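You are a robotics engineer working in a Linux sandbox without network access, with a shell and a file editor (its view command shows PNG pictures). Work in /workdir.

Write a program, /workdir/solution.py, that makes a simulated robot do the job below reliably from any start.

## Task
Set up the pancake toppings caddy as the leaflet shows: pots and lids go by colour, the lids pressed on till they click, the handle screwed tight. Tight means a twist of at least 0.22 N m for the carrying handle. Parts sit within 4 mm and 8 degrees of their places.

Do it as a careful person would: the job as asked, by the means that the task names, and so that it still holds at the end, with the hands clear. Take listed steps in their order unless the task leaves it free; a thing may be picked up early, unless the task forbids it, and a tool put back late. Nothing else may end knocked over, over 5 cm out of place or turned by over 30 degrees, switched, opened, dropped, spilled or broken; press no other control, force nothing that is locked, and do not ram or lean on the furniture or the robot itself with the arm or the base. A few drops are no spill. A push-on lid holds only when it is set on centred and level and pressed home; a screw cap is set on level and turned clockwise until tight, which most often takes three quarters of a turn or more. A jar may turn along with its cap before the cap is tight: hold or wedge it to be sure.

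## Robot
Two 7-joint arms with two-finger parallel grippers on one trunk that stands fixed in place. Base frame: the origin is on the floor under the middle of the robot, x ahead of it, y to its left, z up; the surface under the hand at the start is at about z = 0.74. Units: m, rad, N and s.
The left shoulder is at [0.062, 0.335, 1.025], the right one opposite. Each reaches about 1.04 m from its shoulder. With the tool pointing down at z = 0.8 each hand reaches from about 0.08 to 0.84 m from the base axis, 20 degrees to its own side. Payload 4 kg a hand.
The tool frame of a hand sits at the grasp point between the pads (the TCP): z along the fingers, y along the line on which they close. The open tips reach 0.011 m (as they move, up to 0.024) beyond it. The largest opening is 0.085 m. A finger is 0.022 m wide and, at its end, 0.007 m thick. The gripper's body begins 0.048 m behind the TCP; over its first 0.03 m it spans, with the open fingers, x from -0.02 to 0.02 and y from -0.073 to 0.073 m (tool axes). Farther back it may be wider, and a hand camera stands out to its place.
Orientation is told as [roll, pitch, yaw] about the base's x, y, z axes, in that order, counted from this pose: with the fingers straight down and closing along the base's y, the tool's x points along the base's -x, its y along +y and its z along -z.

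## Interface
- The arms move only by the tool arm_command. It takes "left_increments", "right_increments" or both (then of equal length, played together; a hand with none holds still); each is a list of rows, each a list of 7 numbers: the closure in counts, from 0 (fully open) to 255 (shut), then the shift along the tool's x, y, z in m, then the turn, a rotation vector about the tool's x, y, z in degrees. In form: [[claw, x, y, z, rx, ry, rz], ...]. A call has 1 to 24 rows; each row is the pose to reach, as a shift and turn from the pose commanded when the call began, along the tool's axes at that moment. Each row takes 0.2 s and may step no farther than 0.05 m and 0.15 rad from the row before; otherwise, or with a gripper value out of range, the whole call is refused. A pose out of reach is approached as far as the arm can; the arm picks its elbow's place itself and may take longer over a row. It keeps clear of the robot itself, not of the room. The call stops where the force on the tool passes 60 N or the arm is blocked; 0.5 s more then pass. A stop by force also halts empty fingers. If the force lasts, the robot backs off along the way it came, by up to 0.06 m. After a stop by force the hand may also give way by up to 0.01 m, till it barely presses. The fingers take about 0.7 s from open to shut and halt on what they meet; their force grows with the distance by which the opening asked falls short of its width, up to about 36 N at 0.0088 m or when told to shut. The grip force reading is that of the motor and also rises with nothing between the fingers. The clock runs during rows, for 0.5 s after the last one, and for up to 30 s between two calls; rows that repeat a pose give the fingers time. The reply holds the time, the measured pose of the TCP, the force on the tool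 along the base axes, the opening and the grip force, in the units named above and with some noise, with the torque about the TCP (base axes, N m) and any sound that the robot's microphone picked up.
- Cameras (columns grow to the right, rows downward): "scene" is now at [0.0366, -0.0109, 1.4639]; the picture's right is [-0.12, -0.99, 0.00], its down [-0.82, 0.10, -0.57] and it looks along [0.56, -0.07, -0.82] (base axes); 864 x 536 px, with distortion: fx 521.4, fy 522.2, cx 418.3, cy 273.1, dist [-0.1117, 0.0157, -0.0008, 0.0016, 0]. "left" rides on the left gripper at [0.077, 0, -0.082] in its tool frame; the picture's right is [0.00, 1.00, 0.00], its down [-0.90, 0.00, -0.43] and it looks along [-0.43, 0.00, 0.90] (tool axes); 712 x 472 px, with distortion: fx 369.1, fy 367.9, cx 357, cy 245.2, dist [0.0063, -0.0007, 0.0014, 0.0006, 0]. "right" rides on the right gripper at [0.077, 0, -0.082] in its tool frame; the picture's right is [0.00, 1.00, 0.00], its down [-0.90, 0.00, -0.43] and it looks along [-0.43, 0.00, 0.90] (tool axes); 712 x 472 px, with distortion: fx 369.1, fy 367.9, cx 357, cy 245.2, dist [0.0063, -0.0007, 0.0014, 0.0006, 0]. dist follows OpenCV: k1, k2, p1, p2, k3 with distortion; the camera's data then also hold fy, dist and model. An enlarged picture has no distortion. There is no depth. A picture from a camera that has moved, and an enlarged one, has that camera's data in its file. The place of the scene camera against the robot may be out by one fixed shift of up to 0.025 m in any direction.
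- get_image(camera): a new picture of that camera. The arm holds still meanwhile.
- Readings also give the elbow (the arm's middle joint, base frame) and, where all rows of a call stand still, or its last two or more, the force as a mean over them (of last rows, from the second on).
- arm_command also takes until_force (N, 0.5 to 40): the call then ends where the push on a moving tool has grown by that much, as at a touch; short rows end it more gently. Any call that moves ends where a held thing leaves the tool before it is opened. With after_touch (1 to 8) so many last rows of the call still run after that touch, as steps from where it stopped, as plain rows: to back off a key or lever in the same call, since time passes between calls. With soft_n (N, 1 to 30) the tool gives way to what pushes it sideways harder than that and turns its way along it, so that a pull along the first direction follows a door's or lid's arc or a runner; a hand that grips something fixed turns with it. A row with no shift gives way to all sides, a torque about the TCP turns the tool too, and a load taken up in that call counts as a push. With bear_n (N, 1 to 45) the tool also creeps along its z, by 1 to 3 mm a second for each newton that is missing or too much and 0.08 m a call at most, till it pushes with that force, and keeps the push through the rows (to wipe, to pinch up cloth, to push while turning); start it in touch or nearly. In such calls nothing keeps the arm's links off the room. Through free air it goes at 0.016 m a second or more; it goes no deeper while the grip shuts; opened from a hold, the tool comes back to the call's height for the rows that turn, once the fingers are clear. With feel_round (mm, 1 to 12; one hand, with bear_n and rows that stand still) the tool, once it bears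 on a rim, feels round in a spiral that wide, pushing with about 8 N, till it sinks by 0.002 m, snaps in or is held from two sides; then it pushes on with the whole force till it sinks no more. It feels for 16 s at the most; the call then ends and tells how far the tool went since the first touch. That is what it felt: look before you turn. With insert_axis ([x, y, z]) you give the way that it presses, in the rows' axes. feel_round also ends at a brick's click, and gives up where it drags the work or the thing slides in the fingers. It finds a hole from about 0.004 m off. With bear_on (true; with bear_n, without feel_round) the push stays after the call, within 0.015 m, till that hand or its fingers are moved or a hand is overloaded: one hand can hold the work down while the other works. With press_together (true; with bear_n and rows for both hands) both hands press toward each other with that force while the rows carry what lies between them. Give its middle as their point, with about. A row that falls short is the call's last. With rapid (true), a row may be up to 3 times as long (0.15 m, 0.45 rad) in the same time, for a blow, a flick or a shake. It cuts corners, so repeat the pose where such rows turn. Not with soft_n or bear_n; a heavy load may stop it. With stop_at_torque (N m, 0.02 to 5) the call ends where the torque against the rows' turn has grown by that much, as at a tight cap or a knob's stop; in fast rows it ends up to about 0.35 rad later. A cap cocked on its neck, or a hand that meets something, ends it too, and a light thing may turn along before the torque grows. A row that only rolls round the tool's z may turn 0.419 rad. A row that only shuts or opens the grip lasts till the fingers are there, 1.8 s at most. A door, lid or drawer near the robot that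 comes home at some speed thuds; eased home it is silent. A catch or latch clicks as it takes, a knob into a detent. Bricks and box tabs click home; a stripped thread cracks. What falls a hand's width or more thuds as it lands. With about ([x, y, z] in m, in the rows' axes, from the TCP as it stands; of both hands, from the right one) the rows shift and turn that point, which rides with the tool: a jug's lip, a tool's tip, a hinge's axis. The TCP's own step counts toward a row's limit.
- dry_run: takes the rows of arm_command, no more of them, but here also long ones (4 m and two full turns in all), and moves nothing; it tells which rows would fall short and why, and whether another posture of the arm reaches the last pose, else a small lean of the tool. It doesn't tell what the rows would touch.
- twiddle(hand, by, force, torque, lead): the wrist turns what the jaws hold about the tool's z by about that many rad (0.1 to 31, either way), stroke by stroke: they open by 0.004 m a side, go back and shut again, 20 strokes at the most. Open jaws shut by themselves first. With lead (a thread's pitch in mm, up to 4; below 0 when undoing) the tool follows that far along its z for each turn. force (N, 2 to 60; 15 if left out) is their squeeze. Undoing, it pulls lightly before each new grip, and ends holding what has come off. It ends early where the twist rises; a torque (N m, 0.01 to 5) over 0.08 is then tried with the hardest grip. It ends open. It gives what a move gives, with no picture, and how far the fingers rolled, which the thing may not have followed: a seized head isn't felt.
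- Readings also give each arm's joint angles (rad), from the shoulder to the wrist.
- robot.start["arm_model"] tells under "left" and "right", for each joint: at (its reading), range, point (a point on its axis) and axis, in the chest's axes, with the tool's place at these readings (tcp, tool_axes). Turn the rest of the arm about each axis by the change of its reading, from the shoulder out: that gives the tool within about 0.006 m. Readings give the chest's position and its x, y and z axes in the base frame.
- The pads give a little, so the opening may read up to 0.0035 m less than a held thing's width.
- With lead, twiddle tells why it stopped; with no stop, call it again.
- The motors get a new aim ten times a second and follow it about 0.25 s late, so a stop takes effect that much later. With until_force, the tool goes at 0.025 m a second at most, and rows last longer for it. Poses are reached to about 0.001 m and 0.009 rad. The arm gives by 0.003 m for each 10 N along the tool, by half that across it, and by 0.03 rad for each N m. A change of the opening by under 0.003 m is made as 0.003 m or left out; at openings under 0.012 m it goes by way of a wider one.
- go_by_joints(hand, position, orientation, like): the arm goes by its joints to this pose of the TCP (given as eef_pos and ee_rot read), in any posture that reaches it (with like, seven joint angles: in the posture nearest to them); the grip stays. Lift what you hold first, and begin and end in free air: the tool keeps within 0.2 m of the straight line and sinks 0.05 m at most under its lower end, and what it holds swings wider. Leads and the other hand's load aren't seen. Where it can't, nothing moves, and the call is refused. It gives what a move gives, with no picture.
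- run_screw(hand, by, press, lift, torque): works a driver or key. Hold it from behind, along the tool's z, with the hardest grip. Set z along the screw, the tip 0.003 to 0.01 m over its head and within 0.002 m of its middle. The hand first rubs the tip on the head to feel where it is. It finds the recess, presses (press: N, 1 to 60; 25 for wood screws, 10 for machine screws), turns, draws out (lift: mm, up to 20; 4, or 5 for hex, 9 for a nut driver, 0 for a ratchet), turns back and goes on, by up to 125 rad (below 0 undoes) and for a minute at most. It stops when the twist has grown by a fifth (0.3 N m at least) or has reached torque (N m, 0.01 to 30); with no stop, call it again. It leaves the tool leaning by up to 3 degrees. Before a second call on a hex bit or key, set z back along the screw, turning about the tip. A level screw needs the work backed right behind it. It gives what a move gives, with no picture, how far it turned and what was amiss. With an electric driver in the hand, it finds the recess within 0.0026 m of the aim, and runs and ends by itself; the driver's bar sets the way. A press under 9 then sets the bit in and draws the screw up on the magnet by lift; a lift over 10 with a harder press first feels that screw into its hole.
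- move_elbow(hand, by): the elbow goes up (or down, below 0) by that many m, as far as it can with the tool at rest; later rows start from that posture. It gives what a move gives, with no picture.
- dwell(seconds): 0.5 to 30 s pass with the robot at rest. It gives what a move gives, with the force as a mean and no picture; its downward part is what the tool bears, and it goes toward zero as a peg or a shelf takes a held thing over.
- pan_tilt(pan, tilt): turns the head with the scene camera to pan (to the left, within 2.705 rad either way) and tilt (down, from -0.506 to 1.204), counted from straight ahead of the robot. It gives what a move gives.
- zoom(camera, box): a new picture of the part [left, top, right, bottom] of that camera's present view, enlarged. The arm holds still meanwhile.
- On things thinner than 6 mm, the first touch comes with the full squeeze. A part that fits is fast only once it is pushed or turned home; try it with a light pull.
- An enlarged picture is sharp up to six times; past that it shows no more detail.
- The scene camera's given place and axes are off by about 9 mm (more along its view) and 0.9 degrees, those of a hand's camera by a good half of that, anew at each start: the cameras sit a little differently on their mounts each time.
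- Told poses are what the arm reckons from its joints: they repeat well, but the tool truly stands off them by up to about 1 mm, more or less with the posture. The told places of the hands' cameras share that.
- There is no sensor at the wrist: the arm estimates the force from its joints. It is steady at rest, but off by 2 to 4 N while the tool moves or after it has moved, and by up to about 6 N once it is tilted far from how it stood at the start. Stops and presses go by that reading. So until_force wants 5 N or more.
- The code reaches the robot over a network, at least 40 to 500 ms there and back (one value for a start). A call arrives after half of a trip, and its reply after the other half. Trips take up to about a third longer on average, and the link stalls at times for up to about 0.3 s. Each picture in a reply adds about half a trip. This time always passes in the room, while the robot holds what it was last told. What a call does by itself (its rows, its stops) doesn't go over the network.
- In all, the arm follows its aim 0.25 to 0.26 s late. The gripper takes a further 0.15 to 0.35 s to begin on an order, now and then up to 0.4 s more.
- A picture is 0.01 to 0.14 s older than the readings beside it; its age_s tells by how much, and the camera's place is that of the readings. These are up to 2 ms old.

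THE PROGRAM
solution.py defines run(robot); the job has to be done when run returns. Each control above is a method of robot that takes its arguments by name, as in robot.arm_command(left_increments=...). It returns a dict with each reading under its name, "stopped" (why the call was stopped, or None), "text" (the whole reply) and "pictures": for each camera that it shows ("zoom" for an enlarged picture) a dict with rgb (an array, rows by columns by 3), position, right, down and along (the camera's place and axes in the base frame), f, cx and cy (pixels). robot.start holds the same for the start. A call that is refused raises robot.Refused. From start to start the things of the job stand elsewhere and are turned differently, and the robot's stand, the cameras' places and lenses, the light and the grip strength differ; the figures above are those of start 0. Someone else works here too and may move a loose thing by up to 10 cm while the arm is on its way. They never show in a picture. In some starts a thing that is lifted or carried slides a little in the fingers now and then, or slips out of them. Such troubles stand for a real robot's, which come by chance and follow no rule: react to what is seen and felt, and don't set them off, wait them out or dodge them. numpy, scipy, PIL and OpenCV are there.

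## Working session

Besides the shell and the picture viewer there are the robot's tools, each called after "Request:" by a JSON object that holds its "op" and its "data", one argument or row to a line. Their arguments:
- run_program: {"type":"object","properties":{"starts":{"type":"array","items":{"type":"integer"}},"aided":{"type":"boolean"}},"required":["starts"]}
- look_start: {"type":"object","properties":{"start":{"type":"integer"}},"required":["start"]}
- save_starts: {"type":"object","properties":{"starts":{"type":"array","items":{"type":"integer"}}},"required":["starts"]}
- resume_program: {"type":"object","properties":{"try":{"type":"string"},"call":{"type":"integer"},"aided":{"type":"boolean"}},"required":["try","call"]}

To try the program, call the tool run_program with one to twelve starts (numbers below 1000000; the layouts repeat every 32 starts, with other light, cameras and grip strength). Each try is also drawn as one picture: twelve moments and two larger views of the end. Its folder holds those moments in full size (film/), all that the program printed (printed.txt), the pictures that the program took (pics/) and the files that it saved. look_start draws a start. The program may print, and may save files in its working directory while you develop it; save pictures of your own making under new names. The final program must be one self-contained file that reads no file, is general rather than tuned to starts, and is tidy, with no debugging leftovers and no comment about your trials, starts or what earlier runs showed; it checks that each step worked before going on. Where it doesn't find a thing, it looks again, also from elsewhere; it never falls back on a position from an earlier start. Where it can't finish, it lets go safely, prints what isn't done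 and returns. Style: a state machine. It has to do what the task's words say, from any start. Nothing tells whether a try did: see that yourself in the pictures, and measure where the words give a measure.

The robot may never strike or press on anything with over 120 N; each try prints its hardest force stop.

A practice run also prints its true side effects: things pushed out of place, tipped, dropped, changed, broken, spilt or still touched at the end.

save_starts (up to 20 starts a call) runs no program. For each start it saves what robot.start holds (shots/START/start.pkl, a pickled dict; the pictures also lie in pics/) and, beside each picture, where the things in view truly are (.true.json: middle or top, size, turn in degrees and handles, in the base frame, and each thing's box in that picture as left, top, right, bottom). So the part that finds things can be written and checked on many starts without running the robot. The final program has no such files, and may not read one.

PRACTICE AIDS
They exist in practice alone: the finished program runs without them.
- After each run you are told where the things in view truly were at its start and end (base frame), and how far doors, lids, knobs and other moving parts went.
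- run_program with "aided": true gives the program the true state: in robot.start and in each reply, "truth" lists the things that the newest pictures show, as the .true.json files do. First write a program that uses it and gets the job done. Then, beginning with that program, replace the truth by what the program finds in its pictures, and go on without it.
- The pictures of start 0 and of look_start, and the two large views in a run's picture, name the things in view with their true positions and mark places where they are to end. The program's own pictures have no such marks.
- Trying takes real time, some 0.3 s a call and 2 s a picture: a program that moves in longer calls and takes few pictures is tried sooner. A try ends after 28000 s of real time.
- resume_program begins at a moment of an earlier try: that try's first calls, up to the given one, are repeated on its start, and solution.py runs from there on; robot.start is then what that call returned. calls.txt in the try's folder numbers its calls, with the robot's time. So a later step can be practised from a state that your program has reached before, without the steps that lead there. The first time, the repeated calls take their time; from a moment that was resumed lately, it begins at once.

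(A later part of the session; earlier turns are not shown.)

```bash
cd /workdir && cat src/40_arm.py src/50_things.py
```

```text
# --------------------------------------------------------------------------------------
# The arms.
# --------------------------------------------------------------------------------------

UPPER_ARM, FOREARM = 0.421, 0.314
STRETCH_RANGE = (0.28, 0.718)
BEND_RANGE = (0.25, 1.95)
TWIST_LIMIT = 2.8
ROWS_PER_CALL = 24
TOUCH_FORCE = 7


class Trouble(Exception):
    """A step did not work out; the message says how."""


def tool_pose(position, yaw, pitch=0.0):
    """Fingers down, then leaned; at yaw 0 the camera is on the robot's side and pitch < 0 points away."""
    return level(position, yaw) @ turn("y", pitch) @ pose(rotation=FINGERS_DOWN)


def aimed(point, yaw, pitch, distance):
    """The tool pose from which the hand's camera sees the point just over the finger tips."""
    tool = tool_pose(point, yaw, pitch)
    return tool @ pose(-HAND_CAMERA - distance * np.array([-0.35, 0, 0.937]))


def lean_of(tool):
    return np.pi - tilt_of(tool)


def yaw_and_lean(tool):
    """Splits a tool's orientation into a turn about the vertical and a lean (rotation vector) after it."""
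    rotation = Rotation.from_matrix(tool[:3, :3] @ FINGERS_DOWN)
    _, _, z, w = rotation.as_quat()
    yaw = 2 * np.arctan2(z, w)
    return yaw, (Rotation.from_euler("z", -yaw) * rotation).as_rotvec()


def between(start, end, step, angle_step):
    """The poses of a straight move in even steps, without its start."""
    change = to_step(inverse(start) @ end)
    count = int(max(length(change[:3]) / step, length(change[3:]) / angle_step) + 0.999) or 1
    return [start @ from_step(change * i / count) for i in range(1, count + 1)]


class Link:
    """Passes calls to the robot and keeps the newest readings."""

    def __init__(self, robot):
        self.robot = robot
        self.readings = dict(robot.start)

    def call(self, control, **arguments):
        try:
            reply = getattr(self.robot, control)(**arguments)
        except self.robot.Refused as refusal:
            raise Trouble(f"{control} was refused: {refusal}") from refusal
        self.readings.update(reply)
        return reply


class Arm:
    def __init__(self, link, name):
        self.link, self.name = link, name
        self.side = 1 if name == "left" else -1
        self.camera = Camera(link.robot.start["pictures"][name])
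        self.shoulder = np.add(link.readings["chest position"], link.robot.start["arm_model"][name]["point"][1])
        self.home = tool_pose((0.34, 0.52 * self.side, 1.08), np.pi / 2 * self.side)
        self.opening = FULL_OPENING
        self.heard = ""

    def reading(self, what):
        return np.array(self.link.readings[f"{self.name}_{what}"])

    @property
    def tool(self):
        turned = Rotation.from_euler("xyz", self.reading("ee_rot")).as_matrix()
        return pose(self.reading("eef_pos"), turned @ FINGERS_DOWN)

    @property
    def gap(self):
        return float(self.reading("finger_gap"))

    @property
    def hand(self):
        return hand_model(round(self.gap * 1000))

    def solids(self):
        """The hand and the arm's two long links, as they stand."""
        joints = [self.shoulder, self.reading("elbow"), moved(self.tool, WRIST)]
        ball = rounded_block(0.06, 0.06, 0.12, 0.06)[::5] - (0, 0, 0.06)
        return ([solid.at(self.tool) for solid in self.hand.solids]
                + [Solid(np.vstack([ball + near, ball + far])) for near, far in zip(joints, joints[1:])])

    def grips(self, width):
        """Whether the fingers are shut on something of about that width."""
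        return abs(self.gap - width) < 0.0045 and self.reading("grip_force") > 8

    def posture(self, tool):
        """With the elbow up: the distance from shoulder to wrist, the wrist's bend and the last joint's twist."""
        reach = moved(tool, WRIST) - self.shoulder
        stretch = length(reach)
        cosine = (FOREARM ** 2 + stretch ** 2 - UPPER_ARM ** 2) / (2 * FOREARM * stretch)
        slope = np.arcsin(reach[2] / stretch) - np.arccos(np.clip(cosine, -1, 1))
        heading = bearing(reach)
        x, y, z = (np.cos(slope) * np.cos(heading), np.cos(slope) * np.sin(heading), np.sin(slope)) @ tool[:3, :3]
        return stretch, np.arccos(np.clip(z, -1, 1)), self.side * np.arctan2(-y, x)

    def strain(self, tool):
        """How awkward the pose is; infinite if it is out of reach."""
        stretch, bend, twist = self.posture(tool)
        if not (STRETCH_RANGE[0] < stretch < STRETCH_RANGE[1] and BEND_RANGE[0] < bend < BEND_RANGE[1]
                and abs(twist) < TWIST_LIMIT and lean_of(tool) < 1.1):
            return np.inf
        return (3 * lean_of(tool) + max(-tool[2, 0], 0) + 0.05 * abs(twist) + ramp(abs(twist), 2.2, TWIST_LIMIT)
                + 0.7 * ramp(stretch, 0.68, STRETCH_RANGE[1]) + 0.7 * ramp(stretch, 0.38, STRETCH_RANGE[0]))

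    def in_reach(self, tool):
        """The pose, shifted level toward or away from the shoulder as far as the arm's length demands."""
        reach = moved(tool, WRIST) - self.shoulder
        stretch = np.clip(length(reach), STRETCH_RANGE[0] - 0.01, STRETCH_RANGE[1] + 0.006)
        flat = np.sqrt(max(stretch ** 2 - reach[2] ** 2, 0))
        return shift(*reach[:2] * (flat / length(reach[:2]) - 1)) @ tool

    def command(self, poses, **options):
        """One call, with a row for each pose; returns why it was stopped, or None."""
        claw = float(np.clip(round(255 * (1 - self.opening / FULL_OPENING)), 0, 255))
        back = inverse(self.tool)
        steps = [to_step(back @ target) for target in poses]
        rows = [[claw, *step[:3].tolist(), *np.degrees(step[3:]).tolist()] for step in steps]
        reply = self.link.call("arm_command", **{f"{self.name}_increments": rows}, **options)
        self.heard += reply["text"].partition("heard:")[2]
        return reply["stopped"]

    def follow(self, path, step=0.045, angle_step=0.14, **options):
        """Goes through the poses; returns why it was stopped, or None."""
        path = list(path)
        while path:
            poses, last = [], self.tool
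            while path and len(poses) < ROWS_PER_CALL:
                steps = between(last, path[0], step, angle_step)
                if len(poses) + len(steps) <= ROWS_PER_CALL:
                    last = path.pop(0)
                poses += steps[:ROWS_PER_CALL - len(poses)]
            stopped = self.command(poses, **options)
            if stopped:
                return stopped
            miss = to_step(inverse(self.tool) @ poses[-1])
            if length(miss[:3]) > 0.015 or length(miss[3:]) > 0.1:
                return "the arm fell short"
        return None

    def move(self, path, **options):
        stopped = self.follow(path, **options)
        if stopped:
            raise Trouble(f"{self.name} arm: {stopped}")

    def feel(self, *path):
        """Goes slowly through the poses; returns whether a touch stopped it."""
        stopped = self.follow(path, step=0.005, until_force=TOUCH_FORCE)
        if stopped and "as much as was asked" not in stopped:
            raise Trouble(f"{self.name} arm: {stopped}")
        return bool(stopped)

    def settle(self, target, tolerance=0.0003):
        """Trims the pose by the readings."""
        for _ in range(4):
            error = to_step(inverse(self.tool) @ target)
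            if length(error[:3]) < tolerance and length(error[3:]) < 15 * tolerance:
                return
            self.move([target], step=0.01, angle_step=0.05)

    def set_opening(self, opening):
        self.opening = opening
        self.command([self.tool] * 2)

    def rise(self, height):
        self.move([self.in_reach(shift(z=height * share) @ self.tool) for share in (0.1, 0.3, 0.6, 1)], step=0.03)

    def unfold(self):
        """Goes home by the joints, so that the arm works elbow up whatever posture it was in."""
        self.link.call("go_by_joints", hand=self.name, position=place_of(self.home).tolist(),
                       orientation=[0, 0, self.side * np.pi / 2], like=[-0.6, 0.1, 0, 1.65, 0, 1.4, 2.15])

    def look(self):
        picture = self.link.call("get_image", camera=self.name)["pictures"][self.name]
        return View(picture, self.camera, self.hand.fingers.at(self.tool))


# --------------------------------------------------------------------------------------
# The things on the table: where they are, how they are held and where they belong.
# --------------------------------------------------------------------------------------

# `tool` is the tool's pose on the part; `slack` is how much wider the fingers open to get there.
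# Only a `final` grip may put the part in its seat.
Grip = namedtuple("Grip", "tool width slack cost final")

DECK_HEIGHT = 0.0445
POT_HEIGHT = 0.031
FLOOR_HEIGHT = 0.014
HANDLE_LYING = shift(-0.032, 0, 0.0111) @ turn("y", np.radians(82.5))


def grips_from_above(width, floor, pitches, yaws=(0,), offsets=(0,), slacks=(0.012,), rolls=(0,), final_pitch=30):
    """Grips whose lowest finger tip ends at the height `floor`, at `offsets` along the pads from the part's middle."""
    grips = []
    for pitch, yaw, offset, slack, roll in itertools.product(
            np.radians(pitches), np.radians(yaws), offsets, slacks, np.radians(rolls)):
        height = floor + FINGER_HALF_WIDTH * abs(np.sin(pitch)) + width / 2 * abs(np.sin(roll))
        tips = level((0, 0, height), yaw) @ turn("x", roll) @ tool_pose((offset, 0, 0), 0, pitch)
        grips.append(Grip(tips @ shift(z=-finger_reach(width)), width, slack, 100 * max(0.012 - slack, 0),
                          abs(pitch) <= np.radians(final_pitch) and not roll))
    return grips


def handle_grips():
    """Along its axis for screwing; aslant on the head, or across the barrel, for when it lies."""
    def aslant(height, width, pitches, cost):
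        tools = [tool_pose((0, 0, height), 0, side * pitch) for pitch in np.radians(pitches) for side in (1, -1)]
        return [Grip(tool @ shift(z=0.007 - finger_reach(width)), width, 0.012, cost, False) for tool in tools]

    return (grips_from_above(0.036, 0.046, [0]) + aslant(0.0545, 0.036, (30, 42, 55, 68, 82, 100, 118), 0)
            + aslant(0.008, 0.022, (62, 82, 100, 118), 1))


class Place(namedtuple("Place", "holder seat")):
    """A pose on the holder, or in the base frame if there is none."""

    @property
    def where(self):
        return self.holder.where @ self.seat if self.holder else self.seat


class Thing:
    """`rests` are its ways of lying on the table; `enough` is the support at which it counts as seen."""

    def __init__(self, name, model, rests=(np.eye(4),), enough=0.6):
        self.name, self.model, self.rests, self.enough = name, model, rests, enough
        self.place = None

    @property
    def where(self):
        return self.place.where if self.place else None

    @property
    def holder(self):
        return self.place.holder if self.place else None

    @property
    def middle(self):
        return moved(self.where, self.model.middle)

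    def shows_in(self, fit):
        return fit.support >= self.enough and fit.matched >= 15

    def stances(self):
        """The poses at the origin of the table in which it is searched for."""
        return [shift(z=TABLE) @ turned @ rest for rest in self.rests
                for turned in turns(10)[:36 if tilt_of(rest) else int(np.ceil(36 / len(self.model.alike)))]]


class Part(Thing):
    """A thing that goes into one of its `seats` on the cooler, at that `step` of the leaflet.

    It is free when `entry` above the seat, and has gone in when it stops less than `play` above it.
    """

    def __init__(self, step, name, model, grips, seats, entry, play, **looks):
        super().__init__(name, model, **looks)
        self.step, self.grips, self.seats, self.entry, self.play = step, grips, seats, entry, play
        self.done = False


def caddy_parts():
    """The parts in the leaflet's order."""
    leans = (0, 12, -12, 24, -24, 36, -36)
    bays = [shift(x, 0, FLOOR_HEIGHT) for x in (0.05, -0.05)]
    pack_grips = grips_from_above(0.054, 0.004, (0, 15, -15, 30, -30, 45, -45), [90], (0.033, -0.033), (0.012, 0.006),
                                  (0, 6, -6))
    deck_grips = grips_from_above(0.028, 0.0155, leans[:5], range(0, 360, 30))
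    spoon_grips = grips_from_above(0.011, 0.061, leans[:3], (0, 180), slacks=(0.018,))
    parts = [Part(2, "ice pack", ICE_PACK, pack_grips, bays, 0.022, 0.0028) for _ in bays]
    parts.append(Part(3, "deck", DECK, deck_grips, [shift(z=DECK_HEIGHT) @ way for way in turns(180)], 0.052, 0.0035))
    parts.append(Part(4, "handle", HANDLE, handle_grips(), [shift(z=DECK_HEIGHT + 0.029)], 0.024, 0.0075,
                      rests=(np.eye(4), HANDLE_LYING), enough=0.45))
    parts += [Part(5, f"{colour} pot", POTS[colour], grips_from_above(0.052, 0.033, leans),
                   [shift(*HOLES[colour], POT_HEIGHT)], 0.036, 0.008, enough=0.5) for colour in CORNERS]
    parts += [Part(6, f"{colour} lid", LIDS[colour], grips_from_above(0.019, 0.0115, leans, final_pitch=12),
                   [shift(*HOLES[colour], POT_HEIGHT + 0.045)], 0.022, 0.010) for colour in CORNERS]
    sockets = [shift(*socket, FLOOR_HEIGHT) for socket in SOCKETS.values()]
    return parts + [Part(7, "spoon", SPOON, spoon_grips, sockets, 0.068, 0.015, enough=0.45) for _ in sockets]


def solids_of(things):
    return [solid for thing in things for solid in thing.model.at(thing.where)]


class Table:
    """What is known of the things on the table."""

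    def __init__(self):
        self.leaflet = Thing("leaflet", LEAFLET)
        self.cooler = Thing("cooler", COOLER, enough=0.4)
        self.rack = Thing("spoon rack", RACK)
        self.parts = caddy_parts()
        self.things = [self.leaflet, self.cooler, self.rack] + self.parts
        self.deck = self.parts[2]
        loose = [self.leaflet, self.deck, self.rack, self.cooler]
        self.loose = loose + [part for step in (2, 6, 4, 5) for part in self.parts if part.step == step]
        for spoon, hole in zip(self.parts[-4:], RACK_HOLES):
            spoon.place = Place(self.rack, hole)

    @property
    def search_order(self):
        """The things that stand on the table, plain ones first so that they are not taken for the others."""
        return [thing for thing in self.loose + self.parts[-4:] if not thing.holder]

    def known(self):
        return [thing for thing in self.things if thing.place and (thing.holder or thing).place]

    def solids(self, *leave_out):
        return solids_of(thing for thing in self.known() if thing not in leave_out) + SURROUNDINGS

    def marker(self, thing):
        """The thing to look at to learn where this one is."""
        thing = thing.holder or thing
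        return self.deck if thing is self.cooler and self.deck.done else thing

    def put(self, thing, where):
        """Notes a measured pose; what the thing is fixed to goes along."""
        if thing.holder:
            thing, where = thing.holder, where @ inverse(thing.place.seat)
        thing.place = Place(None, where)

    def seat_deck(self, where):
        """From now on the cooler's frame is that of the deck, with its coloured rings."""
        self.deck.place = Place(self.cooler, shift(z=DECK_HEIGHT))
        self.put(self.deck, where)

    def vacant(self, part, holder, seats):
        taken = [other.place.seat for other in self.parts
                 if other is not part and other.model is part.model and other.holder is holder]
        return [Place(holder, seat) for seat in seats if all(apart(seat, other) > 0.01 for other in taken)]

    def free_spots(self, part):
        """Points of bare table for setting the part down, the roomiest first."""
        solids = self.solids(part)
        grid = [np.array([x, y, TABLE]) for x in np.arange(0.36, 0.66, 0.03) for y in np.arange(-0.36, 0.37, 0.04)
                if abs(y) + part.model.radius < 0.42]
        enough = part.model.radius + 0.06

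        def room(spot):
            return min(solid.distance(np.array([spot + (0, 0, 0.007)]), enough) for solid in solids)

        spots = []
        for gap, spot in sorted(((room(spot), spot) for spot in grid),
                                key=lambda item: 0.08 * length(item[1][:2] - (0.48, 0)) - item[0]):
            if gap > part.model.radius + 0.015 and all(length(spot - other) > 0.15 for other in spots):
                spots.append(spot)
        return spots[:4]

    def fit(self, thing, views, where, spread):
        """Fits the thing, at rest within about `spread` of the pose, to the views."""
        lying = tilt_of(where) > 0.5
        freedom = (spread, spread, 0.003 if lying else 0.001, 0.1 * lying, 0.1 * lying, spread / thing.model.radius)
        screens = self.solids(thing)
        views = [view.behind(screens) for view in views]
        return Fit(thing.model, where, freedom).vote(views, spread).refine(views, max(spread / 6, 0.002 + 0.004 * lying))

    def confirm(self, thing, views, spread=0.008):
        """Measures the thing anew if it still is about where it was."""
        fit = self.fit(thing, views, thing.where, spread)
        if thing.shows_in(fit):
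            self.put(thing, fit.where)
        return thing.shows_in(fit)

    def candidates(self, thing, views, around=(0.62, 0.0), radius=0.68):
        """Fits at the likeliest places of the thing in the views, the best first."""
        others = [other for other in self.known() if thing not in (other, other.holder) and other is not thing.holder]
        rivals = solids_of(other for other in others if other is self.leaflet
                           or thing.model.colour in [outline.colour for outline in other.model.outlines])
        stances = [stance @ thing.place.seat if thing.holder else stance for stance in thing.stances()]
        guesses = [guess for view in views
                   for guess in search(view.behind(rivals), thing.model.patches, stances, np.array(around[:2]), radius, 5)]
        least = max(0.12, 0.55 * max(score for score, _ in guesses))
        fits = [(score, self.fit(thing, views, where, min(thing.model.radius / 4, 0.035)))
                for score, where in guesses if score > least]
        return [fit for score, fit in sorted(fits, key=lambda item: -item[0] - 2 * item[1].support)
                if clearance(moved(fit.where, thing.model.skin) + (0, 0, 0.004), solids_of(others), 0) > -0.006]

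    def put_best(self, thing, view):
        """Takes the likeliest place in the view as a first guess."""
        thing.place = None
        for fit in self.candidates(thing, [view])[:1]:
            self.put(thing, fit.where)

    def seek(self, thing, views, around, radius):
        """Searches the views near a point; returns whether the thing was found."""
        fits = [fit for fit in self.candidates(thing, views, around, radius) if thing.shows_in(fit)]
        if fits:
            self.put(thing, fits[0].where)
        return bool(fits)


class Head:
    """The scene camera."""

    def __init__(self, link, arms):
        self.link, self.arms = link, arms
        self.camera = Camera(link.robot.start["pictures"]["scene"])
        self.wide = None

    def view_of(self, picture):
        return View(picture, self.camera, [solid for arm in self.arms for solid in arm.solids()])

    def face(self, pan):
        self.link.call("pan_tilt", pan=pan, tilt=0.95)

    def look(self):
        self.wide = self.view_of(self.link.call("get_image", camera="scene")["pictures"]["scene"])
        return self.wide

    def zoom(self, point, radius):
        """An enlarged view of what lies within the radius of a point."""
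        half = self.wide.size / 2 * np.clip(2.4 * radius * self.wide.scale(pose(point)) / self.wide.size[1], 0.2, 1)
        middle = np.clip(self.wide.project(point), half, self.wide.size - half)
        box = [int(edge) for edge in (*(middle - half), *(middle + half))]
        return self.view_of(self.link.call("zoom", camera="scene", box=box)["pictures"]["zoom"])


def calibrate(camera, views, table, things, doubt, freedom):
    """Finds the camera's mount from things that may show `doubt` metres off; returns whether it all agrees.

    With the `freedom` of a few centimetres the things' places are found along with it, from the views' parallax.
    """
    fits = []
    for thing in things:
        fit = Fit(thing.model, thing.where, np.array([1, 1, 0.02, 0, 0, 5]) * freedom)
        for view in views:
            if view.shows(view.project(place_of(thing.where)), 10):
                found = table.candidates(thing, [view], place_of(thing.where), doubt)[:1]
                if found and found[0].support > 0.7 and found[0].matched > 20:
                    where = min((found[0].where @ way for way in thing.model.alike),
                                key=lambda where: length(where - thing.where))
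                    fit.traces.append((view, trace(view.behind(table.solids(thing)), fit.outlines,
                                                   where @ inverse(fit.offset), 0.002)))
        if fit.traces:
            fits.append((thing, fit))
    adjust([fit for _, fit in fits], doubt, camera, np.array([0.01] * 3 + [0.015] * 3))
    errors = [np.median(np.abs(misses(view, edges, fit.frame))[edges.found]) for _, fit in fits for view, edges in fit.traces]
    agreed = len(errors) >= 4 and np.mean(np.array(errors) < 1.0) > 0.7
    if agreed:
        for thing, fit in fits:
            table.put(thing, fit.where)
    return agreed
```

```bash
cd /workdir && cat src/60_planning.py; cat dev/debug.py dev/replay.py dev/build.sh
```

```text
# --------------------------------------------------------------------------------------
# Planning: which hand takes a part how, where it sets it down, and by which way it goes.
# --------------------------------------------------------------------------------------

ROOM = 0.012
REGRIP_COST = 4.0
TRAVEL_FLOOR = TABLE + 0.065

# The grip is taken on the part turned by `way`, one of its alike turns; the move is `final` if it ends in a seat.
Plan = namedtuple("Plan", "cost arm grip way goal final")


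def room_for(arm, grip, tool, solids):
    """How clear the open hand stays on its way down to the tool pose."""
    skin = hand_model(round((grip.width + grip.slack) * 1000)).skin
    room = ROOM
    for height in (0, 0.015, 0.035, 0.06, 0.09):
        if room > 0.001:
            room = clearance(moved(arm.in_reach(shift(z=height) @ tool), skin), solids, room)
    return room


def easiest_hold(arm, grip, part, place, solids):
    """The alike turn of the part at the place for which the grip, and a rise from it, come easiest: (cost, turn)."""
    rise = shift(z=part.entry if place.holder else 0.025)
    tools = [place.where @ way @ grip.tool for way in part.model.alike]
    strains = [max(arm.strain(tool), arm.strain(rise @ tool)) for tool in tools]
    best = (np.inf, np.eye(4))
    for index in np.argsort(strains):
        if strains[index] >= best[0]:
            break
        room = room_for(arm, grip, tools[index], solids)
        cost = strains[index] + 3 * (1 - room / ROOM) ** 2
        if room > 0.001 and cost < best[0]:
            best = (cost, part.model.alike[index])
    return best


def resting_places(table, part):
    """Where the part may be set down to take it with another grip or the other hand."""
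    if part.model is SPOON:
        return table.vacant(part, table.rack, RACK_HOLES) + table.vacant(part, table.cooler, part.seats)
    return [Place(None, level(spot, yaw) @ rest) for spot in table.free_spots(part) for rest in part.rests
            for yaw in ([0] if part.model.round and not tilt_of(rest) else np.radians([0, 120, 240]))]


def plan_transfer(table, arms, part, held=None, set_down=False):
    """The first move on the cheapest way into a seat, or None.

    `held` is the (arm, grip) that has the part now; with `set_down` it is to be set down and taken anew first.
    """
    options = [(arm, grip) for arm in arms for grip in part.grips] + ([held] if held else [])
    solids = table.solids(part)

    def holds(place):
        return place, [easiest_hold(arm, grip, part, place, solids) for arm, grip in options]

    def cheapest(origin, targets):
        plans = [Plan(pick + put + grip.cost + to_go, arm, grip, way, place._replace(seat=place.seat @ turned), not to_go)
                 for (place, target), to_go in targets
                 for (arm, grip), (pick, way), (put, turned) in zip(options, origin, target) if grip.final or to_go]
        return min(plans, key=lambda plan: plan.cost, default=Plan(np.inf, *[None] * 5))

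    start = [(0 if option is held else np.inf, np.eye(4)) for option in options] if held else holds(part.place)[1]
    finals = [(holds(seat), 0) for seat in table.vacant(part, table.cooler, part.seats)]
    regrips = []
    if set_down or cheapest(start, finals).cost > REGRIP_COST + 2:
        rests = [holds(place) for place in resting_places(table, part)]
        for _ in range(2):
            regrips = [(rest, REGRIP_COST + cheapest(rest[1], finals + regrips).cost) for rest in rests]
    plan = cheapest(start, regrips if set_down else finals + regrips)
    return plan if plan.cost < np.inf else None


def sweeps(arm, start, goal):
    """A way across from pose to pose, in fine steps, turning so that the last joint stays within its range."""
    (first_yaw, first_lean), (last_yaw, last_lean) = yaw_and_lean(start), yaw_and_lean(goal)
    ways = []
    for swing in wrapped(last_yaw - first_yaw) + np.array([0, 2 * np.pi, -2 * np.pi]):
        count = 2 + int(max(apart(start, goal) / 0.03, (abs(swing) + length(last_lean - first_lean)) / 0.13))
        way = [arm.in_reach(level(place_of(start) * (1 - share) + place_of(goal) * share, first_yaw + swing * share)
                            @ from_step(np.r_[0, 0, 0, first_lean * (1 - share) + last_lean * share])
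                            @ pose(rotation=FINGERS_DOWN)) for share in np.linspace(0, 1, count)]
        postures = np.array([arm.posture(tool) for tool in way])
        twists = np.unwrap(np.r_[arm.reading("joint angles")[6], postures[:, 2]])
        if abs(twists[-1]) < np.pi and postures[:, 1].max() < BEND_RANGE[1] + 0.05:
            ways.append(way)
    return ways


def route(arm, goal, body, solids, margin=0.015):
    """Up, across and down to the goal: the lowest way on which the body (tool frame) stays clear."""
    start = arm.tool

    def room(tool):
        return clearance(moved(tool, body), solids, margin)

    def raised(tool, height):
        return arm.in_reach(shift(z=max(height - tool[2, 3], 0)) @ tool)

    def shaft(tool, height):
        return [raised(tool, z) for z in np.arange(height, tool[2, 3] + 0.005, -0.03)]

    needed = [min(room(tool) - 0.002, margin / 3) for tool in (start, goal)]
    for height in np.arange(min(start[2, 3], goal[2, 3]), 1.16, 0.025):
        up, down = shaft(start, height)[::-1], shaft(goal, height)
        for way in sweeps(arm, raised(start, height), raised(goal, height)):
            afield = [tool for tool in way if min(apart(tool, start), apart(tool, goal)) > 0.05]
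            if (all(moved(tool, body)[:, 2].min() > TRAVEL_FLOOR for tool in afield)
                    and all(room(tool) >= margin for tool in afield)
                    and all(room(tool) >= min(needed) for tool in way)
                    and all(room(tool) >= needed[0] for tool in up)
                    and all(room(tool) >= needed[1] for tool in down)):
                return up[:-1] + way + down[1:] + [goal]
    raise Trouble(f"no clear way for the {arm.name} hand")


def viewpoints(arm, point, distance, used, solids, margin):
    """Tool poses with a clear view of the point: easy ones first, and those least like the `used` ones."""
    def novelty(tool, other):
        baseline = length(moved(tool, HAND_CAMERA) - moved(other, HAND_CAMERA)) / distance
        return min(baseline, 0.7) * 4 + min(length(to_step(inverse(other) @ tool)[3:]), 1.6)

    def cost(tool):
        swing = abs(arm.posture(tool)[2] - arm.reading("joint angles")[6])
        return arm.strain(tool) + 0.1 * swing - min((novelty(tool, other) for other in used), default=0)

    tools = [aimed(point, yaw, pitch, distance) for yaw in np.radians(np.arange(0, 360, 20))
             for pitch in (0.35, 0.15, -0.05, -0.25, -0.5, -0.75)]
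    screens = [solid for solid in solids if solid.distance(np.array([point]), 0.01) > 0.005]
    for tool in sorted((tool for tool in tools if arm.strain(tool) < np.inf), key=cost):
        if (clearance(moved(tool, arm.hand.skin), solids, margin) >= margin
                and not any(screen.hides(moved(tool, HAND_CAMERA), np.array([point]))[0] for screen in screens)):
            yield tool


# ---- development hooks ----
import pickle, time, traceback
np.set_printoptions(precision=4, suppress=True, linewidth=200)
_LOG = open("log.txt", "w", buffering=1); _REC = open("replies.pkl", "wb"); _G = {"n": 0, "truth": {}, "job": None}
_NAMES = {"cooler": "marble cooler", "deck": "caddy deck", "ice pack": "ice pack", "spoon": "topping spoon", "red pot": "cranberry pot",
          "green pot": "chives pot", "yellow pot": "apple sauce pot", "blue pot": "sour cream pot", **{c + " lid": c + " pot lid" for c in CORNERS}}
def log(*a): print("%d|%.0f" % (_G["n"], _G["job"].link.readings["clock"] if _G["job"] else 0), *a, file=_LOG)
def mm(x): return "(" + " ".join("%.1f" % (v * 1000) for v in x) + ")"
def delta(a, b): return mm(place_of(b) - place_of(a)) + "%.1fd" % np.degrees(length(to_step(inverse(a) @ b)[3:]))
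def terr(thing, where):
    ts = _G["truth"].get(_NAMES.get(thing.name))
    if not ts or tilt_of(where) > 0.3: return ""
    t = min(ts, key=lambda t: length(np.array(t["centre"][:2]) - where[:2, 3]))
    return "T" + mm(np.r_[where[:2, 3] - t["centre"][:2], where[2, 3] - t["foot_top_z"][0]]) + ("" if thing.model.round else "%.1fd" % (np.degrees(wrapped(2 * (bearing(where[:2, 0]) - np.radians(t["yaw"])))) / 2))
def _strip(r): return {**r, "pictures": {k: {a: b for a, b in p.items() if a != "rgb"} for k, p in (r.get("pictures") or {}).items()}}
_call = Link.call
def _logged_call(self, control, **k):
    _G["n"] += 1
    try: r = _call(self, control, **k)
    except Trouble:
        pickle.dump((control, k, None), _REC); raise
    pickle.dump((control, k, _strip(r)), _REC); _REC.flush()
    if r.get("pictures") and r.get("truth"):
        _G["truth"] = {}
        for t in r["truth"]: _G["truth"].setdefault(t["name"], []).append(t)
    heard = r["text"].partition("heard:")[2].strip()[:60]
    st = r.get("stopped")
    if control == "twiddle": log("   twiddle", r.get("fingers rolled"), r.get("strokes"), st, r[k["hand"] + "_eef_pos"], r[k["hand"] + "_wrist_torque"])
    elif st or heard or "feel_round" in k: log("   ", control, "STOP" if st else "", "touch" if st and "as much as was asked" in st else st or "", heard, r["text"][-200:] if "feel_round" in k else "")
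    return r
Link.call = _logged_call
def _wrap(cls, name, after):
    f = getattr(cls, name)
    def g(self, *a, **k):
        r = f(self, *a, **k); after(self, r, *a, **k); return r
    setattr(cls, name, g)
_fit = Table.fit
def _logged_fit(self, thing, views, where, spread):
    f = _fit(self, thing, views, where, spread)
    import sys
    who = sys._getframe(1).f_code.co_name
    if who in ("confirm", "release", "measure_holder", "inspect") or who == "review" and f.support < 0.6 * thing.enough and f.in_sight > 20:
        log("  fit", who[:4], thing.name, "%.2f/%d" % (f.support, f.in_sight), delta(where, f.where), terr(thing, f.where))
    return f
Table.fit = _logged_fit
def _cands(self, r, thing, views, around=None, radius=None):
    import sys
    if sys._getframe(2).f_code.co_name != "calibrate": log("  cand", thing.name, radius, *["%.2f/%d@%s%s" % (f.support, f.in_sight, mm(f.where[:2, 3]), terr(thing, f.where) if i == 0 else "") for i, f in enumerate(r[:3])])
_wrap(Table, "candidates", _cands)
_cal = calibrate
def calibrate(camera, views, table, things, doubt, freedom):
    r = _cal(camera, views, table, things, doubt, freedom); log("  calib", r, mm(to_step(camera.mount_error)), *[t.name + terr(t, t.where) for t in things]); return r
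def _state(name):
    f = getattr(Job, name)
    def g(self):
        _G["job"] = self; t0 = time.process_time(); p = self.plan
        extra = ""
        if name == "approach":
            t = self.grip_pose(); extra = "%s cost %.1f w%.0f yaw %.0f lean %.0f final %s from %s to %s" % (p.arm.name, p.cost, p.grip.width * 1000, np.degrees(wrapped(yaw_and_lean(t)[0])), np.degrees(lean_of(t)), p.final, mm(self.part.middle), mm(place_of(p.goal.where)))
        if name in ("carry",): extra = "held " + delta(inverse(p.grip.tool), self.held) + " gap %.1f" % (p.arm.gap * 1000)
        if name in ("release", "screw", "press") and self.held is not None: extra = "at " + delta(p.goal.where, p.arm.tool @ self.held) + " F%s" % p.arm.reading("ft_force")
        log(name.upper(), self.part.name if self.part else "", extra)
        try: return f(self)
        except Trouble as e:
            log("TROUBLE", e); raise
        finally:
            if time.process_time() - t0 > 8: log("  cpu %.0f" % (time.process_time() - t0))
    setattr(Job, name, g)
for _s in State:
    if _s.value: _state(_s.value)
_mh = Job.measure_hold
def _logged_mh(self, view):
    h = self.held; _mh(self, view)
    if h is not self.held: log("  SLID", delta(h, self.held))
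    log("  hold", terr(self.part, self.plan.arm.tool @ self.held))
Job.measure_hold = _logged_mh
_run = run
def run(robot):
    pickle.dump(_strip(robot.start), _REC)
    try: _run(robot)
    except Exception:
        log("CRASH", traceback.format_exc()); raise
    log("END")
"""replay.py run_dir : exec helpers; load(run) -> calls list; view(run,n) -> View with the calibration of that run"""
exec(open('/workdir/dev/lib.py').read())
import re
class Run:
    def __init__(s,name):
        s.d='/workdir/runs/'+name; f=open(s.d+'/replies.pkl','rb'); s.start=pickle.load(f); s.calls=[None]
        while True:
            try: s.calls.append(pickle.load(f))
            except Exception: break
        s.log=open(s.d+'/log.txt').read(); m=re.findall(r'calib True \(([^)]*)\)',s.log)[-3:]
        s.cams={}
        n=int(name.split('start')[1])
        for k,x in zip(('left','right','scene'),m):
            p=glob.glob(s.d+f'/pics/000_{k}.png') or sorted(glob.glob(s.d+f'/pics/*_{k}.png'))
            s.cams[k]=Camera({'rgb':cv2.imread(p[0])[...,::-1]}); s.cams[k].mount_error=from_step(np.array(x.split(),float)/1000)
        s.cams['zoom']=s.cams.get('scene')
        s.files=dict(zip(s.looks(),sorted((f for f in glob.glob(s.d+'/pics/*.png') if '/000_' not in f),key=lambda f:int(os.path.basename(f).split('_')[0]))))
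    def reply(s,n):
        r=dict(s.calls[n][2]); r['pictures']={k:dict(p,rgb=cv2.imread(s.files[n])[...,::-1].copy()) for k,p in r['pictures'].items()}
        return r
    def tool(s,n,h):
        while h+'_eef_pos' not in s.calls[n][2]: n-=1
        return toolpose(s.calls[n][2],h),s.calls[n][2][h+'_finger_gap']
    def view(s,n):
        r=s.reply(n); k,p=list(r['pictures'].items())[0]; scr=[]
        if k in('left','right'):
            t,g=s.tool(n,k); scr=hand_model(round(g*1000)).fingers.at(t)
        return View(p,s.cams[k],scr)
    def truth(s,n): return truth_of(s.calls[n][2].get('truth',[]))
    def looks(s,a=0,b=10**6): return [n for n in range(max(a,1),min(b,len(s.calls))) if s.calls[n][0] in('get_image','zoom')]
#!/bin/bash
# build.sh [extra files...]  -> solution.py
cd /workdir; cat src/*.py "$@" > solution.py; python3 -c "import ast;ast.parse(open('/workdir/solution.py').read())"
```

```bash
cd /workdir && cat src/70_job.py
```

```text
# --------------------------------------------------------------------------------------
# The job.
# --------------------------------------------------------------------------------------

HOVER = 0.07
SQUEEZE = 0.009
MOVED_AT_MOST = 0.14
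TIGHT_TORQUE = 0.33
THREAD_PITCH_MM = 1.25
PRESS_LIMIT = 52
TROUBLES_PER_PART = 7


class State(enum.Enum):
    """Each state names the method of `Job` that works it and returns the next state."""

    CALIBRATE = "calibrate"
    SURVEY = "survey"
    CHOOSE = "choose"
    APPROACH = "approach"
    GRASP = "grasp"
    CARRY = "carry"
    INSERT = "insert"
    SCREW = "screw"
    PRESS = "press"
    RELEASE = "release"
    INSPECT = "inspect"
    RECOVER = "recover"
    GIVE_UP = "give_up"
    END = None


class Job:
    def __init__(self, robot):
        self.link = Link(robot)
        self.arms = [Arm(self.link, name) for name in ("left", "right")]
        self.head = Head(self.link, self.arms)
        self.table = Table()
        self.calibrated = False
        self.part = None        # the part being worked on
        self.plan = None        # its present move
        self.held = None        # its pose in the tool frame while it is in the hand
        self.troubles = Counter()

    def run(self):
        state = State.CALIBRATE
        while state is not State.END:
            try:
                state = getattr(self, state.value)()
            except Trouble as trouble:
                print(f"{self.part.name if self.part else state.value}: {trouble}")
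                self.troubles[self.part] += 1
                if state is State.GIVE_UP:
                    break
                state = State.RECOVER if self.troubles[self.part] < TROUBLES_PER_PART else State.GIVE_UP
        missing = [part.name for part in self.table.parts if not part.done]
        print("Not done: " + ", ".join(missing) if missing else "The caddy is set up.")

    # ---- States ----

    def calibrate(self):
        """Learns how each camera really sits on its mount, from things on the table."""
        table = self.table
        for arm in self.arms:
            arm.unfold()
        self.head.face(0)
        wide = self.head.look()
        for thing in table.search_order:
            table.put_best(thing, wide)
        flat = [part for part in table.known() if part.model in (DECK, ICE_PACK, *LIDS.values())]
        if not flat:
            raise Trouble("nothing is in sight")
        for arm in self.arms:
            target = min(flat, key=lambda part: length(part.middle[:2] - (0.52, 0.2 * arm.side)) - part.model.radius)
            views = self.views_of(arm, target.middle, (0.34, 0.32, 0.29, 0.29, 0.26, 0.26), margin=0.06)
            if not calibrate(arm.camera, views, table, flat, doubt=0.06, freedom=0.04):
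                raise Trouble(f"the {arm.name} camera's pictures do not agree")
        self.park()
        if not calibrate(self.head.camera, [self.head.look()], table, flat, doubt=0.06, freedom=0.001):
            raise Trouble("the head's picture does not agree with the hands'")
        self.calibrated = True
        return State.SURVEY

    def survey(self):
        """Finds everything that is not in the caddy yet."""
        self.park()
        wide = self.head.look()
        for thing in self.table.search_order:
            if not (thing.place and self.table.confirm(thing, [wide], 0.02) and thing.model.radius > 0.06):
                self.locate(thing, wide)
        return State.CHOOSE

    def choose(self):
        """Takes up the easiest part of the leaflet's next step."""
        table = self.table
        waiting = [part for part in table.parts if not part.done]
        if not waiting:
            return State.INSPECT
        self.part = waiting[0]
        self.review()
        step = sorted((part for part in waiting if part.step == waiting[0].step), key=lambda part: part.middle[0])
        plans = ((part, plan_transfer(table, self.arms, part)) for part in step)
        self.part, self.plan = next(((part, plan) for part, plan in plans if plan), (self.part, None))
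        if not self.plan:
            raise Trouble("no grip gets it to its place")
        if self.plan.goal.holder and table.marker(self.plan.goal.holder) is table.cooler:
            self.sight(self.plan.arm, table.cooler)
        return State.APPROACH

    def approach(self):
        """Hovers over the part and measures it; plans anew if it is not where it was thought to be."""
        table, part = self.table, self.part
        if tilt_of(part.where) > 0.5:
            self.sight(self.plan.arm, part)
            self.replan()
        for _ in range(4):
            arm, grip, planned = self.plan.arm, self.plan.grip, part.where
            arm.opening = grip.width + grip.slack
            self.go(arm, arm.in_reach(shift(z=HOVER) @ self.grip_pose()))
            self.measure(table.marker(part), [arm.look()])
            if apart(part.where, planned) < 0.008 and room_for(arm, grip, self.grip_pose(), table.solids(part)) > 0.001:
                return State.GRASP
            self.replan()
        raise Trouble("it does not stay in one place")

    def grasp(self):
        table, part, arm, grip = self.table, self.part, self.plan.arm, self.plan.grip
        tool = self.grip_pose()
        arm.move([arm.in_reach(shift(z=HOVER - 0.01) @ tool)])
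        if arm.feel(arm.in_reach(shift(z=0.03) @ tool), tool):
            raise Trouble("the fingers touched something on the way down")
        arm.settle(tool)
        if not table.confirm(table.marker(part), [arm.look()], 0.004):
            raise Trouble("it is no longer between the fingers")
        arm.set_opening(grip.width - SQUEEZE)
        if not arm.grips(grip.width):
            raise Trouble(f"the fingers shut to {arm.gap * 1000:.0f} mm")
        if not part.holder:
            table.confirm(part, [arm.look()], 0.004)
        self.held = inverse(arm.tool) @ part.where @ self.plan.way
        if part.model is SPOON:
            self.held[1, 3] = 0
        arm.rise(part.entry if part.holder else 0.025)
        return State.CARRY

    def carry(self):
        """Brings the part over its goal and lines it up there."""
        table, part, arm, goal = self.table, self.part, self.plan.arm, self.plan.goal
        part.place = None
        self.go(arm, self.goal_pose(self.entry()))
        for _ in range(3):
            aim = self.goal_pose(self.entry())
            self.check_hold()
            view = arm.look()
            self.measure_hold(view)
            if goal.holder:
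                self.measure_holder(view.behind(part.model.at(arm.tool @ self.held)))
            self.go(arm, self.goal_pose(self.entry()))
            if apart(aim, self.goal_pose(self.entry())) < 0.002:
                break
        arm.settle(self.goal_pose(self.entry()))
        return State.INSERT

    def insert(self):
        """Lowers the part by feel; the height at which it stops tells whether it went in."""
        part, arm = self.part, self.plan.arm
        if not arm.feel(self.goal_pose(0.012), self.goal_pose(-0.008)):
            raise Trouble("it met nothing at its place")
        if self.plan.goal.holder and self.height() > part.play:
            arm.command([arm.tool] * 2, bear_n=8, feel_round=4, insert_axis=(-arm.tool[2, :3]).tolist())
            arm.feel(shift(z=-self.height() - 0.008) @ arm.tool)
        self.check_hold()
        if self.height() > part.play + 0.006 * (not self.plan.goal.holder):
            raise Trouble(f"it stopped {self.height() * 1000:.0f} mm above its place")
        if self.is_final():
            return State.SCREW if part.model is HANDLE else State.PRESS if part.model in LIDS.values() else State.RELEASE
        return State.RELEASE

    def screw(self):
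        """Turns the handle down the post till the twist reaches the tight torque."""
        arm = self.plan.arm
        self.part.place, self.held = self.plan.goal, None
        for _ in range(4):
            reply = self.link.call("twiddle", hand=arm.name, by=25, force=20, torque=TIGHT_TORQUE, lead=THREAD_PITCH_MM)
            if "torque asked for" in (reply["stopped"] or ""):
                return State.RELEASE
        raise Trouble("it does not get tight")

    def press(self):
        """Presses the lid harder and harder till it clicks."""
        arm = self.plan.arm
        arm.heard, first, pushed = "", arm.tool[2, 3], 0.0
        while "snap" not in arm.heard and arm.reading("ft_force")[2] < PRESS_LIMIT and pushed < 0.06:
            pushed += 0.004
            if arm.command([shift(z=-0.004) @ arm.tool]):
                pushed = first - arm.tool[2, 3]
                break
        arm.command([shift(z=pushed - (first - arm.tool[2, 3])) @ arm.tool])
        if "snap" not in arm.heard:
            raise Trouble("it did not click")
        return State.RELEASE

    def release(self):
        """Lets go, rises and looks whether the part stayed."""
        table, part, arm, goal = self.table, self.part, self.plan.arm, self.plan.goal
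        final = self.is_final()
        arm.set_opening(max(arm.gap, self.plan.grip.width + min(self.plan.grip.slack, 0.010)))
        part.place, self.held = goal, None
        arm.rise(HOVER)
        if final and part.model is not SPOON:
            fit = table.fit(part, [arm.look()], goal.where, 0.005)
            if not part.shows_in(fit) or apart(fit.where, goal.where) > 0.004:
                raise Trouble("it does not sit in its place")
            if part is table.deck:
                table.seat_deck(fit.where)
        part.done = final
        return State.CHOOSE

    def inspect(self):
        """With the hands clear, looks once more at what shows of the finished caddy."""
        self.park()
        return State.END

    def recover(self):
        """Gets clear after a trouble; goes on with the part if it is still in the hand, else looks for it."""
        if not self.calibrated:
            return State.CALIBRATE
        if not self.plan:
            return State.SURVEY
        part, arm = self.part, self.plan.arm
        if self.held is not None and arm.grips(self.plan.grip.width):
            arm.rise(np.clip(self.entry() - self.height(), 0.01, 0.08))
            part.place = None
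            self.replan(set_down=self.troubles[part] % 2 == 0)
            return State.CARRY
        self.held = None
        if arm.tool[2, 3] < TABLE + 0.16:
            arm.set_opening(min(max(arm.gap + 0.008, self.plan.grip.width + self.plan.grip.slack), FULL_OPENING))
            arm.rise(HOVER)
        self.plan = None
        if not part.place or not part.holder:
            part.place = None
        return State.SURVEY

    def give_up(self):
        """Sets down what is in the hand and gets the hands clear."""
        if self.held is not None:
            arm = self.plan.arm
            with contextlib.suppress(Trouble):
                arm.rise(0.05)
                self.replan(set_down=True)
                self.go(arm, self.goal_pose(self.entry()))
            arm.feel(shift(z=TABLE + 0.02 - arm.tool[2, 3]) @ arm.tool)
            arm.set_opening(self.plan.grip.width + self.plan.grip.slack)
            self.held = None
            arm.rise(HOVER)
        self.park()
        return State.END

    # ---- The present move ----

    def replan(self, set_down=False):
        held = None if self.held is None else (self.plan.arm, self.plan.grip._replace(tool=inverse(self.held)))
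        plan = plan_transfer(self.table, self.arms, self.part, held, set_down)
        if not plan:
            raise Trouble("no grip gets it to its place")
        self.plan = plan

    def is_final(self):
        return self.plan.final

    def entry(self):
        return self.part.entry if self.plan.goal.holder else 0.02

    def grip_pose(self):
        return self.part.where @ self.plan.way @ self.plan.grip.tool

    def goal_pose(self, height):
        """The tool's pose with the held part that high above its goal."""
        return shift(z=height) @ self.plan.goal.where @ inverse(self.held)

    def height(self):
        return (self.plan.arm.tool @ self.held - self.plan.goal.where)[2, 3]

    def check_hold(self):
        if not self.plan.arm.grips(self.plan.grip.width):
            raise Trouble("it slipped out of the fingers")

    def measure_hold(self, view):
        """Follows the part if it has slid or swung between the pads."""
        if self.part.model is SPOON:
            return
        tool, where = self.plan.arm.tool, self.plan.arm.tool @ self.held
        still = Fit(self.part.model, where, np.zeros(6), tool).refine([view], 0.001)
        slid = Fit(self.part.model, where, (0.004, 0, 0.004, 0, 0.05, 0), tool).refine([view], 0.008)
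        if slid.support > still.support + 0.15:
            self.held = inverse(tool) @ slid.where

    def measure_holder(self, view):
        """Measures what the part is to go into, past the part; by the head if the part hides too much."""
        table = self.table
        marker = table.marker(self.plan.goal.holder)
        if self.part is not table.deck and table.confirm(marker, [view], 0.004):
            return
        carried = self.part.model.at(self.plan.arm.tool @ self.held)
        fit = table.fit(marker, [self.head.zoom(marker.middle, marker.model.radius).behind(carried)], marker.where, 0.004)
        if fit.in_sight > 30 and not marker.shows_in(fit):
            raise Trouble(f"the {marker.name} is not where it was")

    # ---- Moving and looking ----

    def go(self, arm, goal):
        """Moves the hand, with what it holds, by a clear way; the other hand goes home first."""
        self.park(but=arm)
        self.travel(arm, goal)

    def travel(self, arm, goal):
        body = hand_model(round(1000 * max(arm.gap, arm.opening))).skin
        if self.held is not None and arm is self.plan.arm:
            body = np.vstack([body, moved(self.held, self.part.model.skin)])
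        arm.move(route(arm, goal, body, self.table.solids()))

    def park(self, but=None):
        for arm in self.arms:
            if arm is not but and apart(arm.tool, arm.home) > 0.03:
                self.travel(arm, arm.home)

    def views_of(self, arm, point, distances, margin=0.025):
        """Pictures of a point by the hand's camera, from as many sides as there are distances."""
        views, used = [], []
        for distance in distances:
            tools = (tool for farther in (0, 0.04, 0.09)
                     for tool in viewpoints(arm, point, distance + farther, used, self.table.solids(), margin))
            tool = next(tools, None)
            if tool is None:
                raise Trouble(f"the {arm.name} hand finds no place to look from")
            self.go(arm, tool)
            used.append(tool)
            views.append(arm.look())
        return views

    def measure(self, thing, views):
        """Measures the thing in the views; searches them if someone has moved it."""
        if not (self.table.confirm(thing, views, min(thing.model.radius / 4, 0.02))
                or self.table.seek(thing, views, thing.middle, MOVED_AT_MOST)):
            raise Trouble(f"the {thing.name} is not where it was")

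    def sight(self, arm, thing):
        """Measures the thing closely, from two sides."""
        views = self.views_of(arm, thing.middle, [0.15 + 0.7 * thing.model.radius] * 2)
        if not (tilt_of(thing.where) > 0.5 and self.table.seek(thing, views, thing.middle, 0.04)):
            self.measure(thing, views)

    def locate(self, thing, wide):
        """Searches the whole table: in the head's picture, then with the hands' cameras."""
        table = self.table
        thing.place = None
        guesses = [moved(fit.where, thing.model.middle) for fit in table.candidates(thing, [wide])[:3]]
        for guess in guesses:
            if table.seek(thing, [self.head.zoom(guess, thing.model.radius + 0.04)], guess, 0.04):
                return
        for spot in guesses + [np.array([x, y, TABLE]) for x in (0.75, 0.45) for y in (0.3, 0.05, -0.2, -0.45)]:
            arm = self.arms[int(spot[1] < 0)]
            with contextlib.suppress(Trouble):
                if table.seek(thing, self.views_of(arm, spot, (0.3, 0.3), margin=0.05), spot, 0.2):
                    return
        raise Trouble(f"the {thing.name} is nowhere to be seen")

    def review(self):
        """Glances over the table and follows the loose things that someone has moved."""
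        table, wide = self.table, self.head.look()
        for thing in table.search_order:
            if thing.place and not thing.holder and table.marker(thing) is thing:
                fit = table.fit(thing, [wide], thing.where, 0.008)
                if fit.in_sight > 20 and fit.support < 0.6 * thing.enough:
                    table.seek(thing, [self.head.zoom(thing.middle, MOVED_AT_MOST + thing.model.radius)],
                               thing.middle, MOVED_AT_MOST)


def run(robot):
    Job(robot).run()
```

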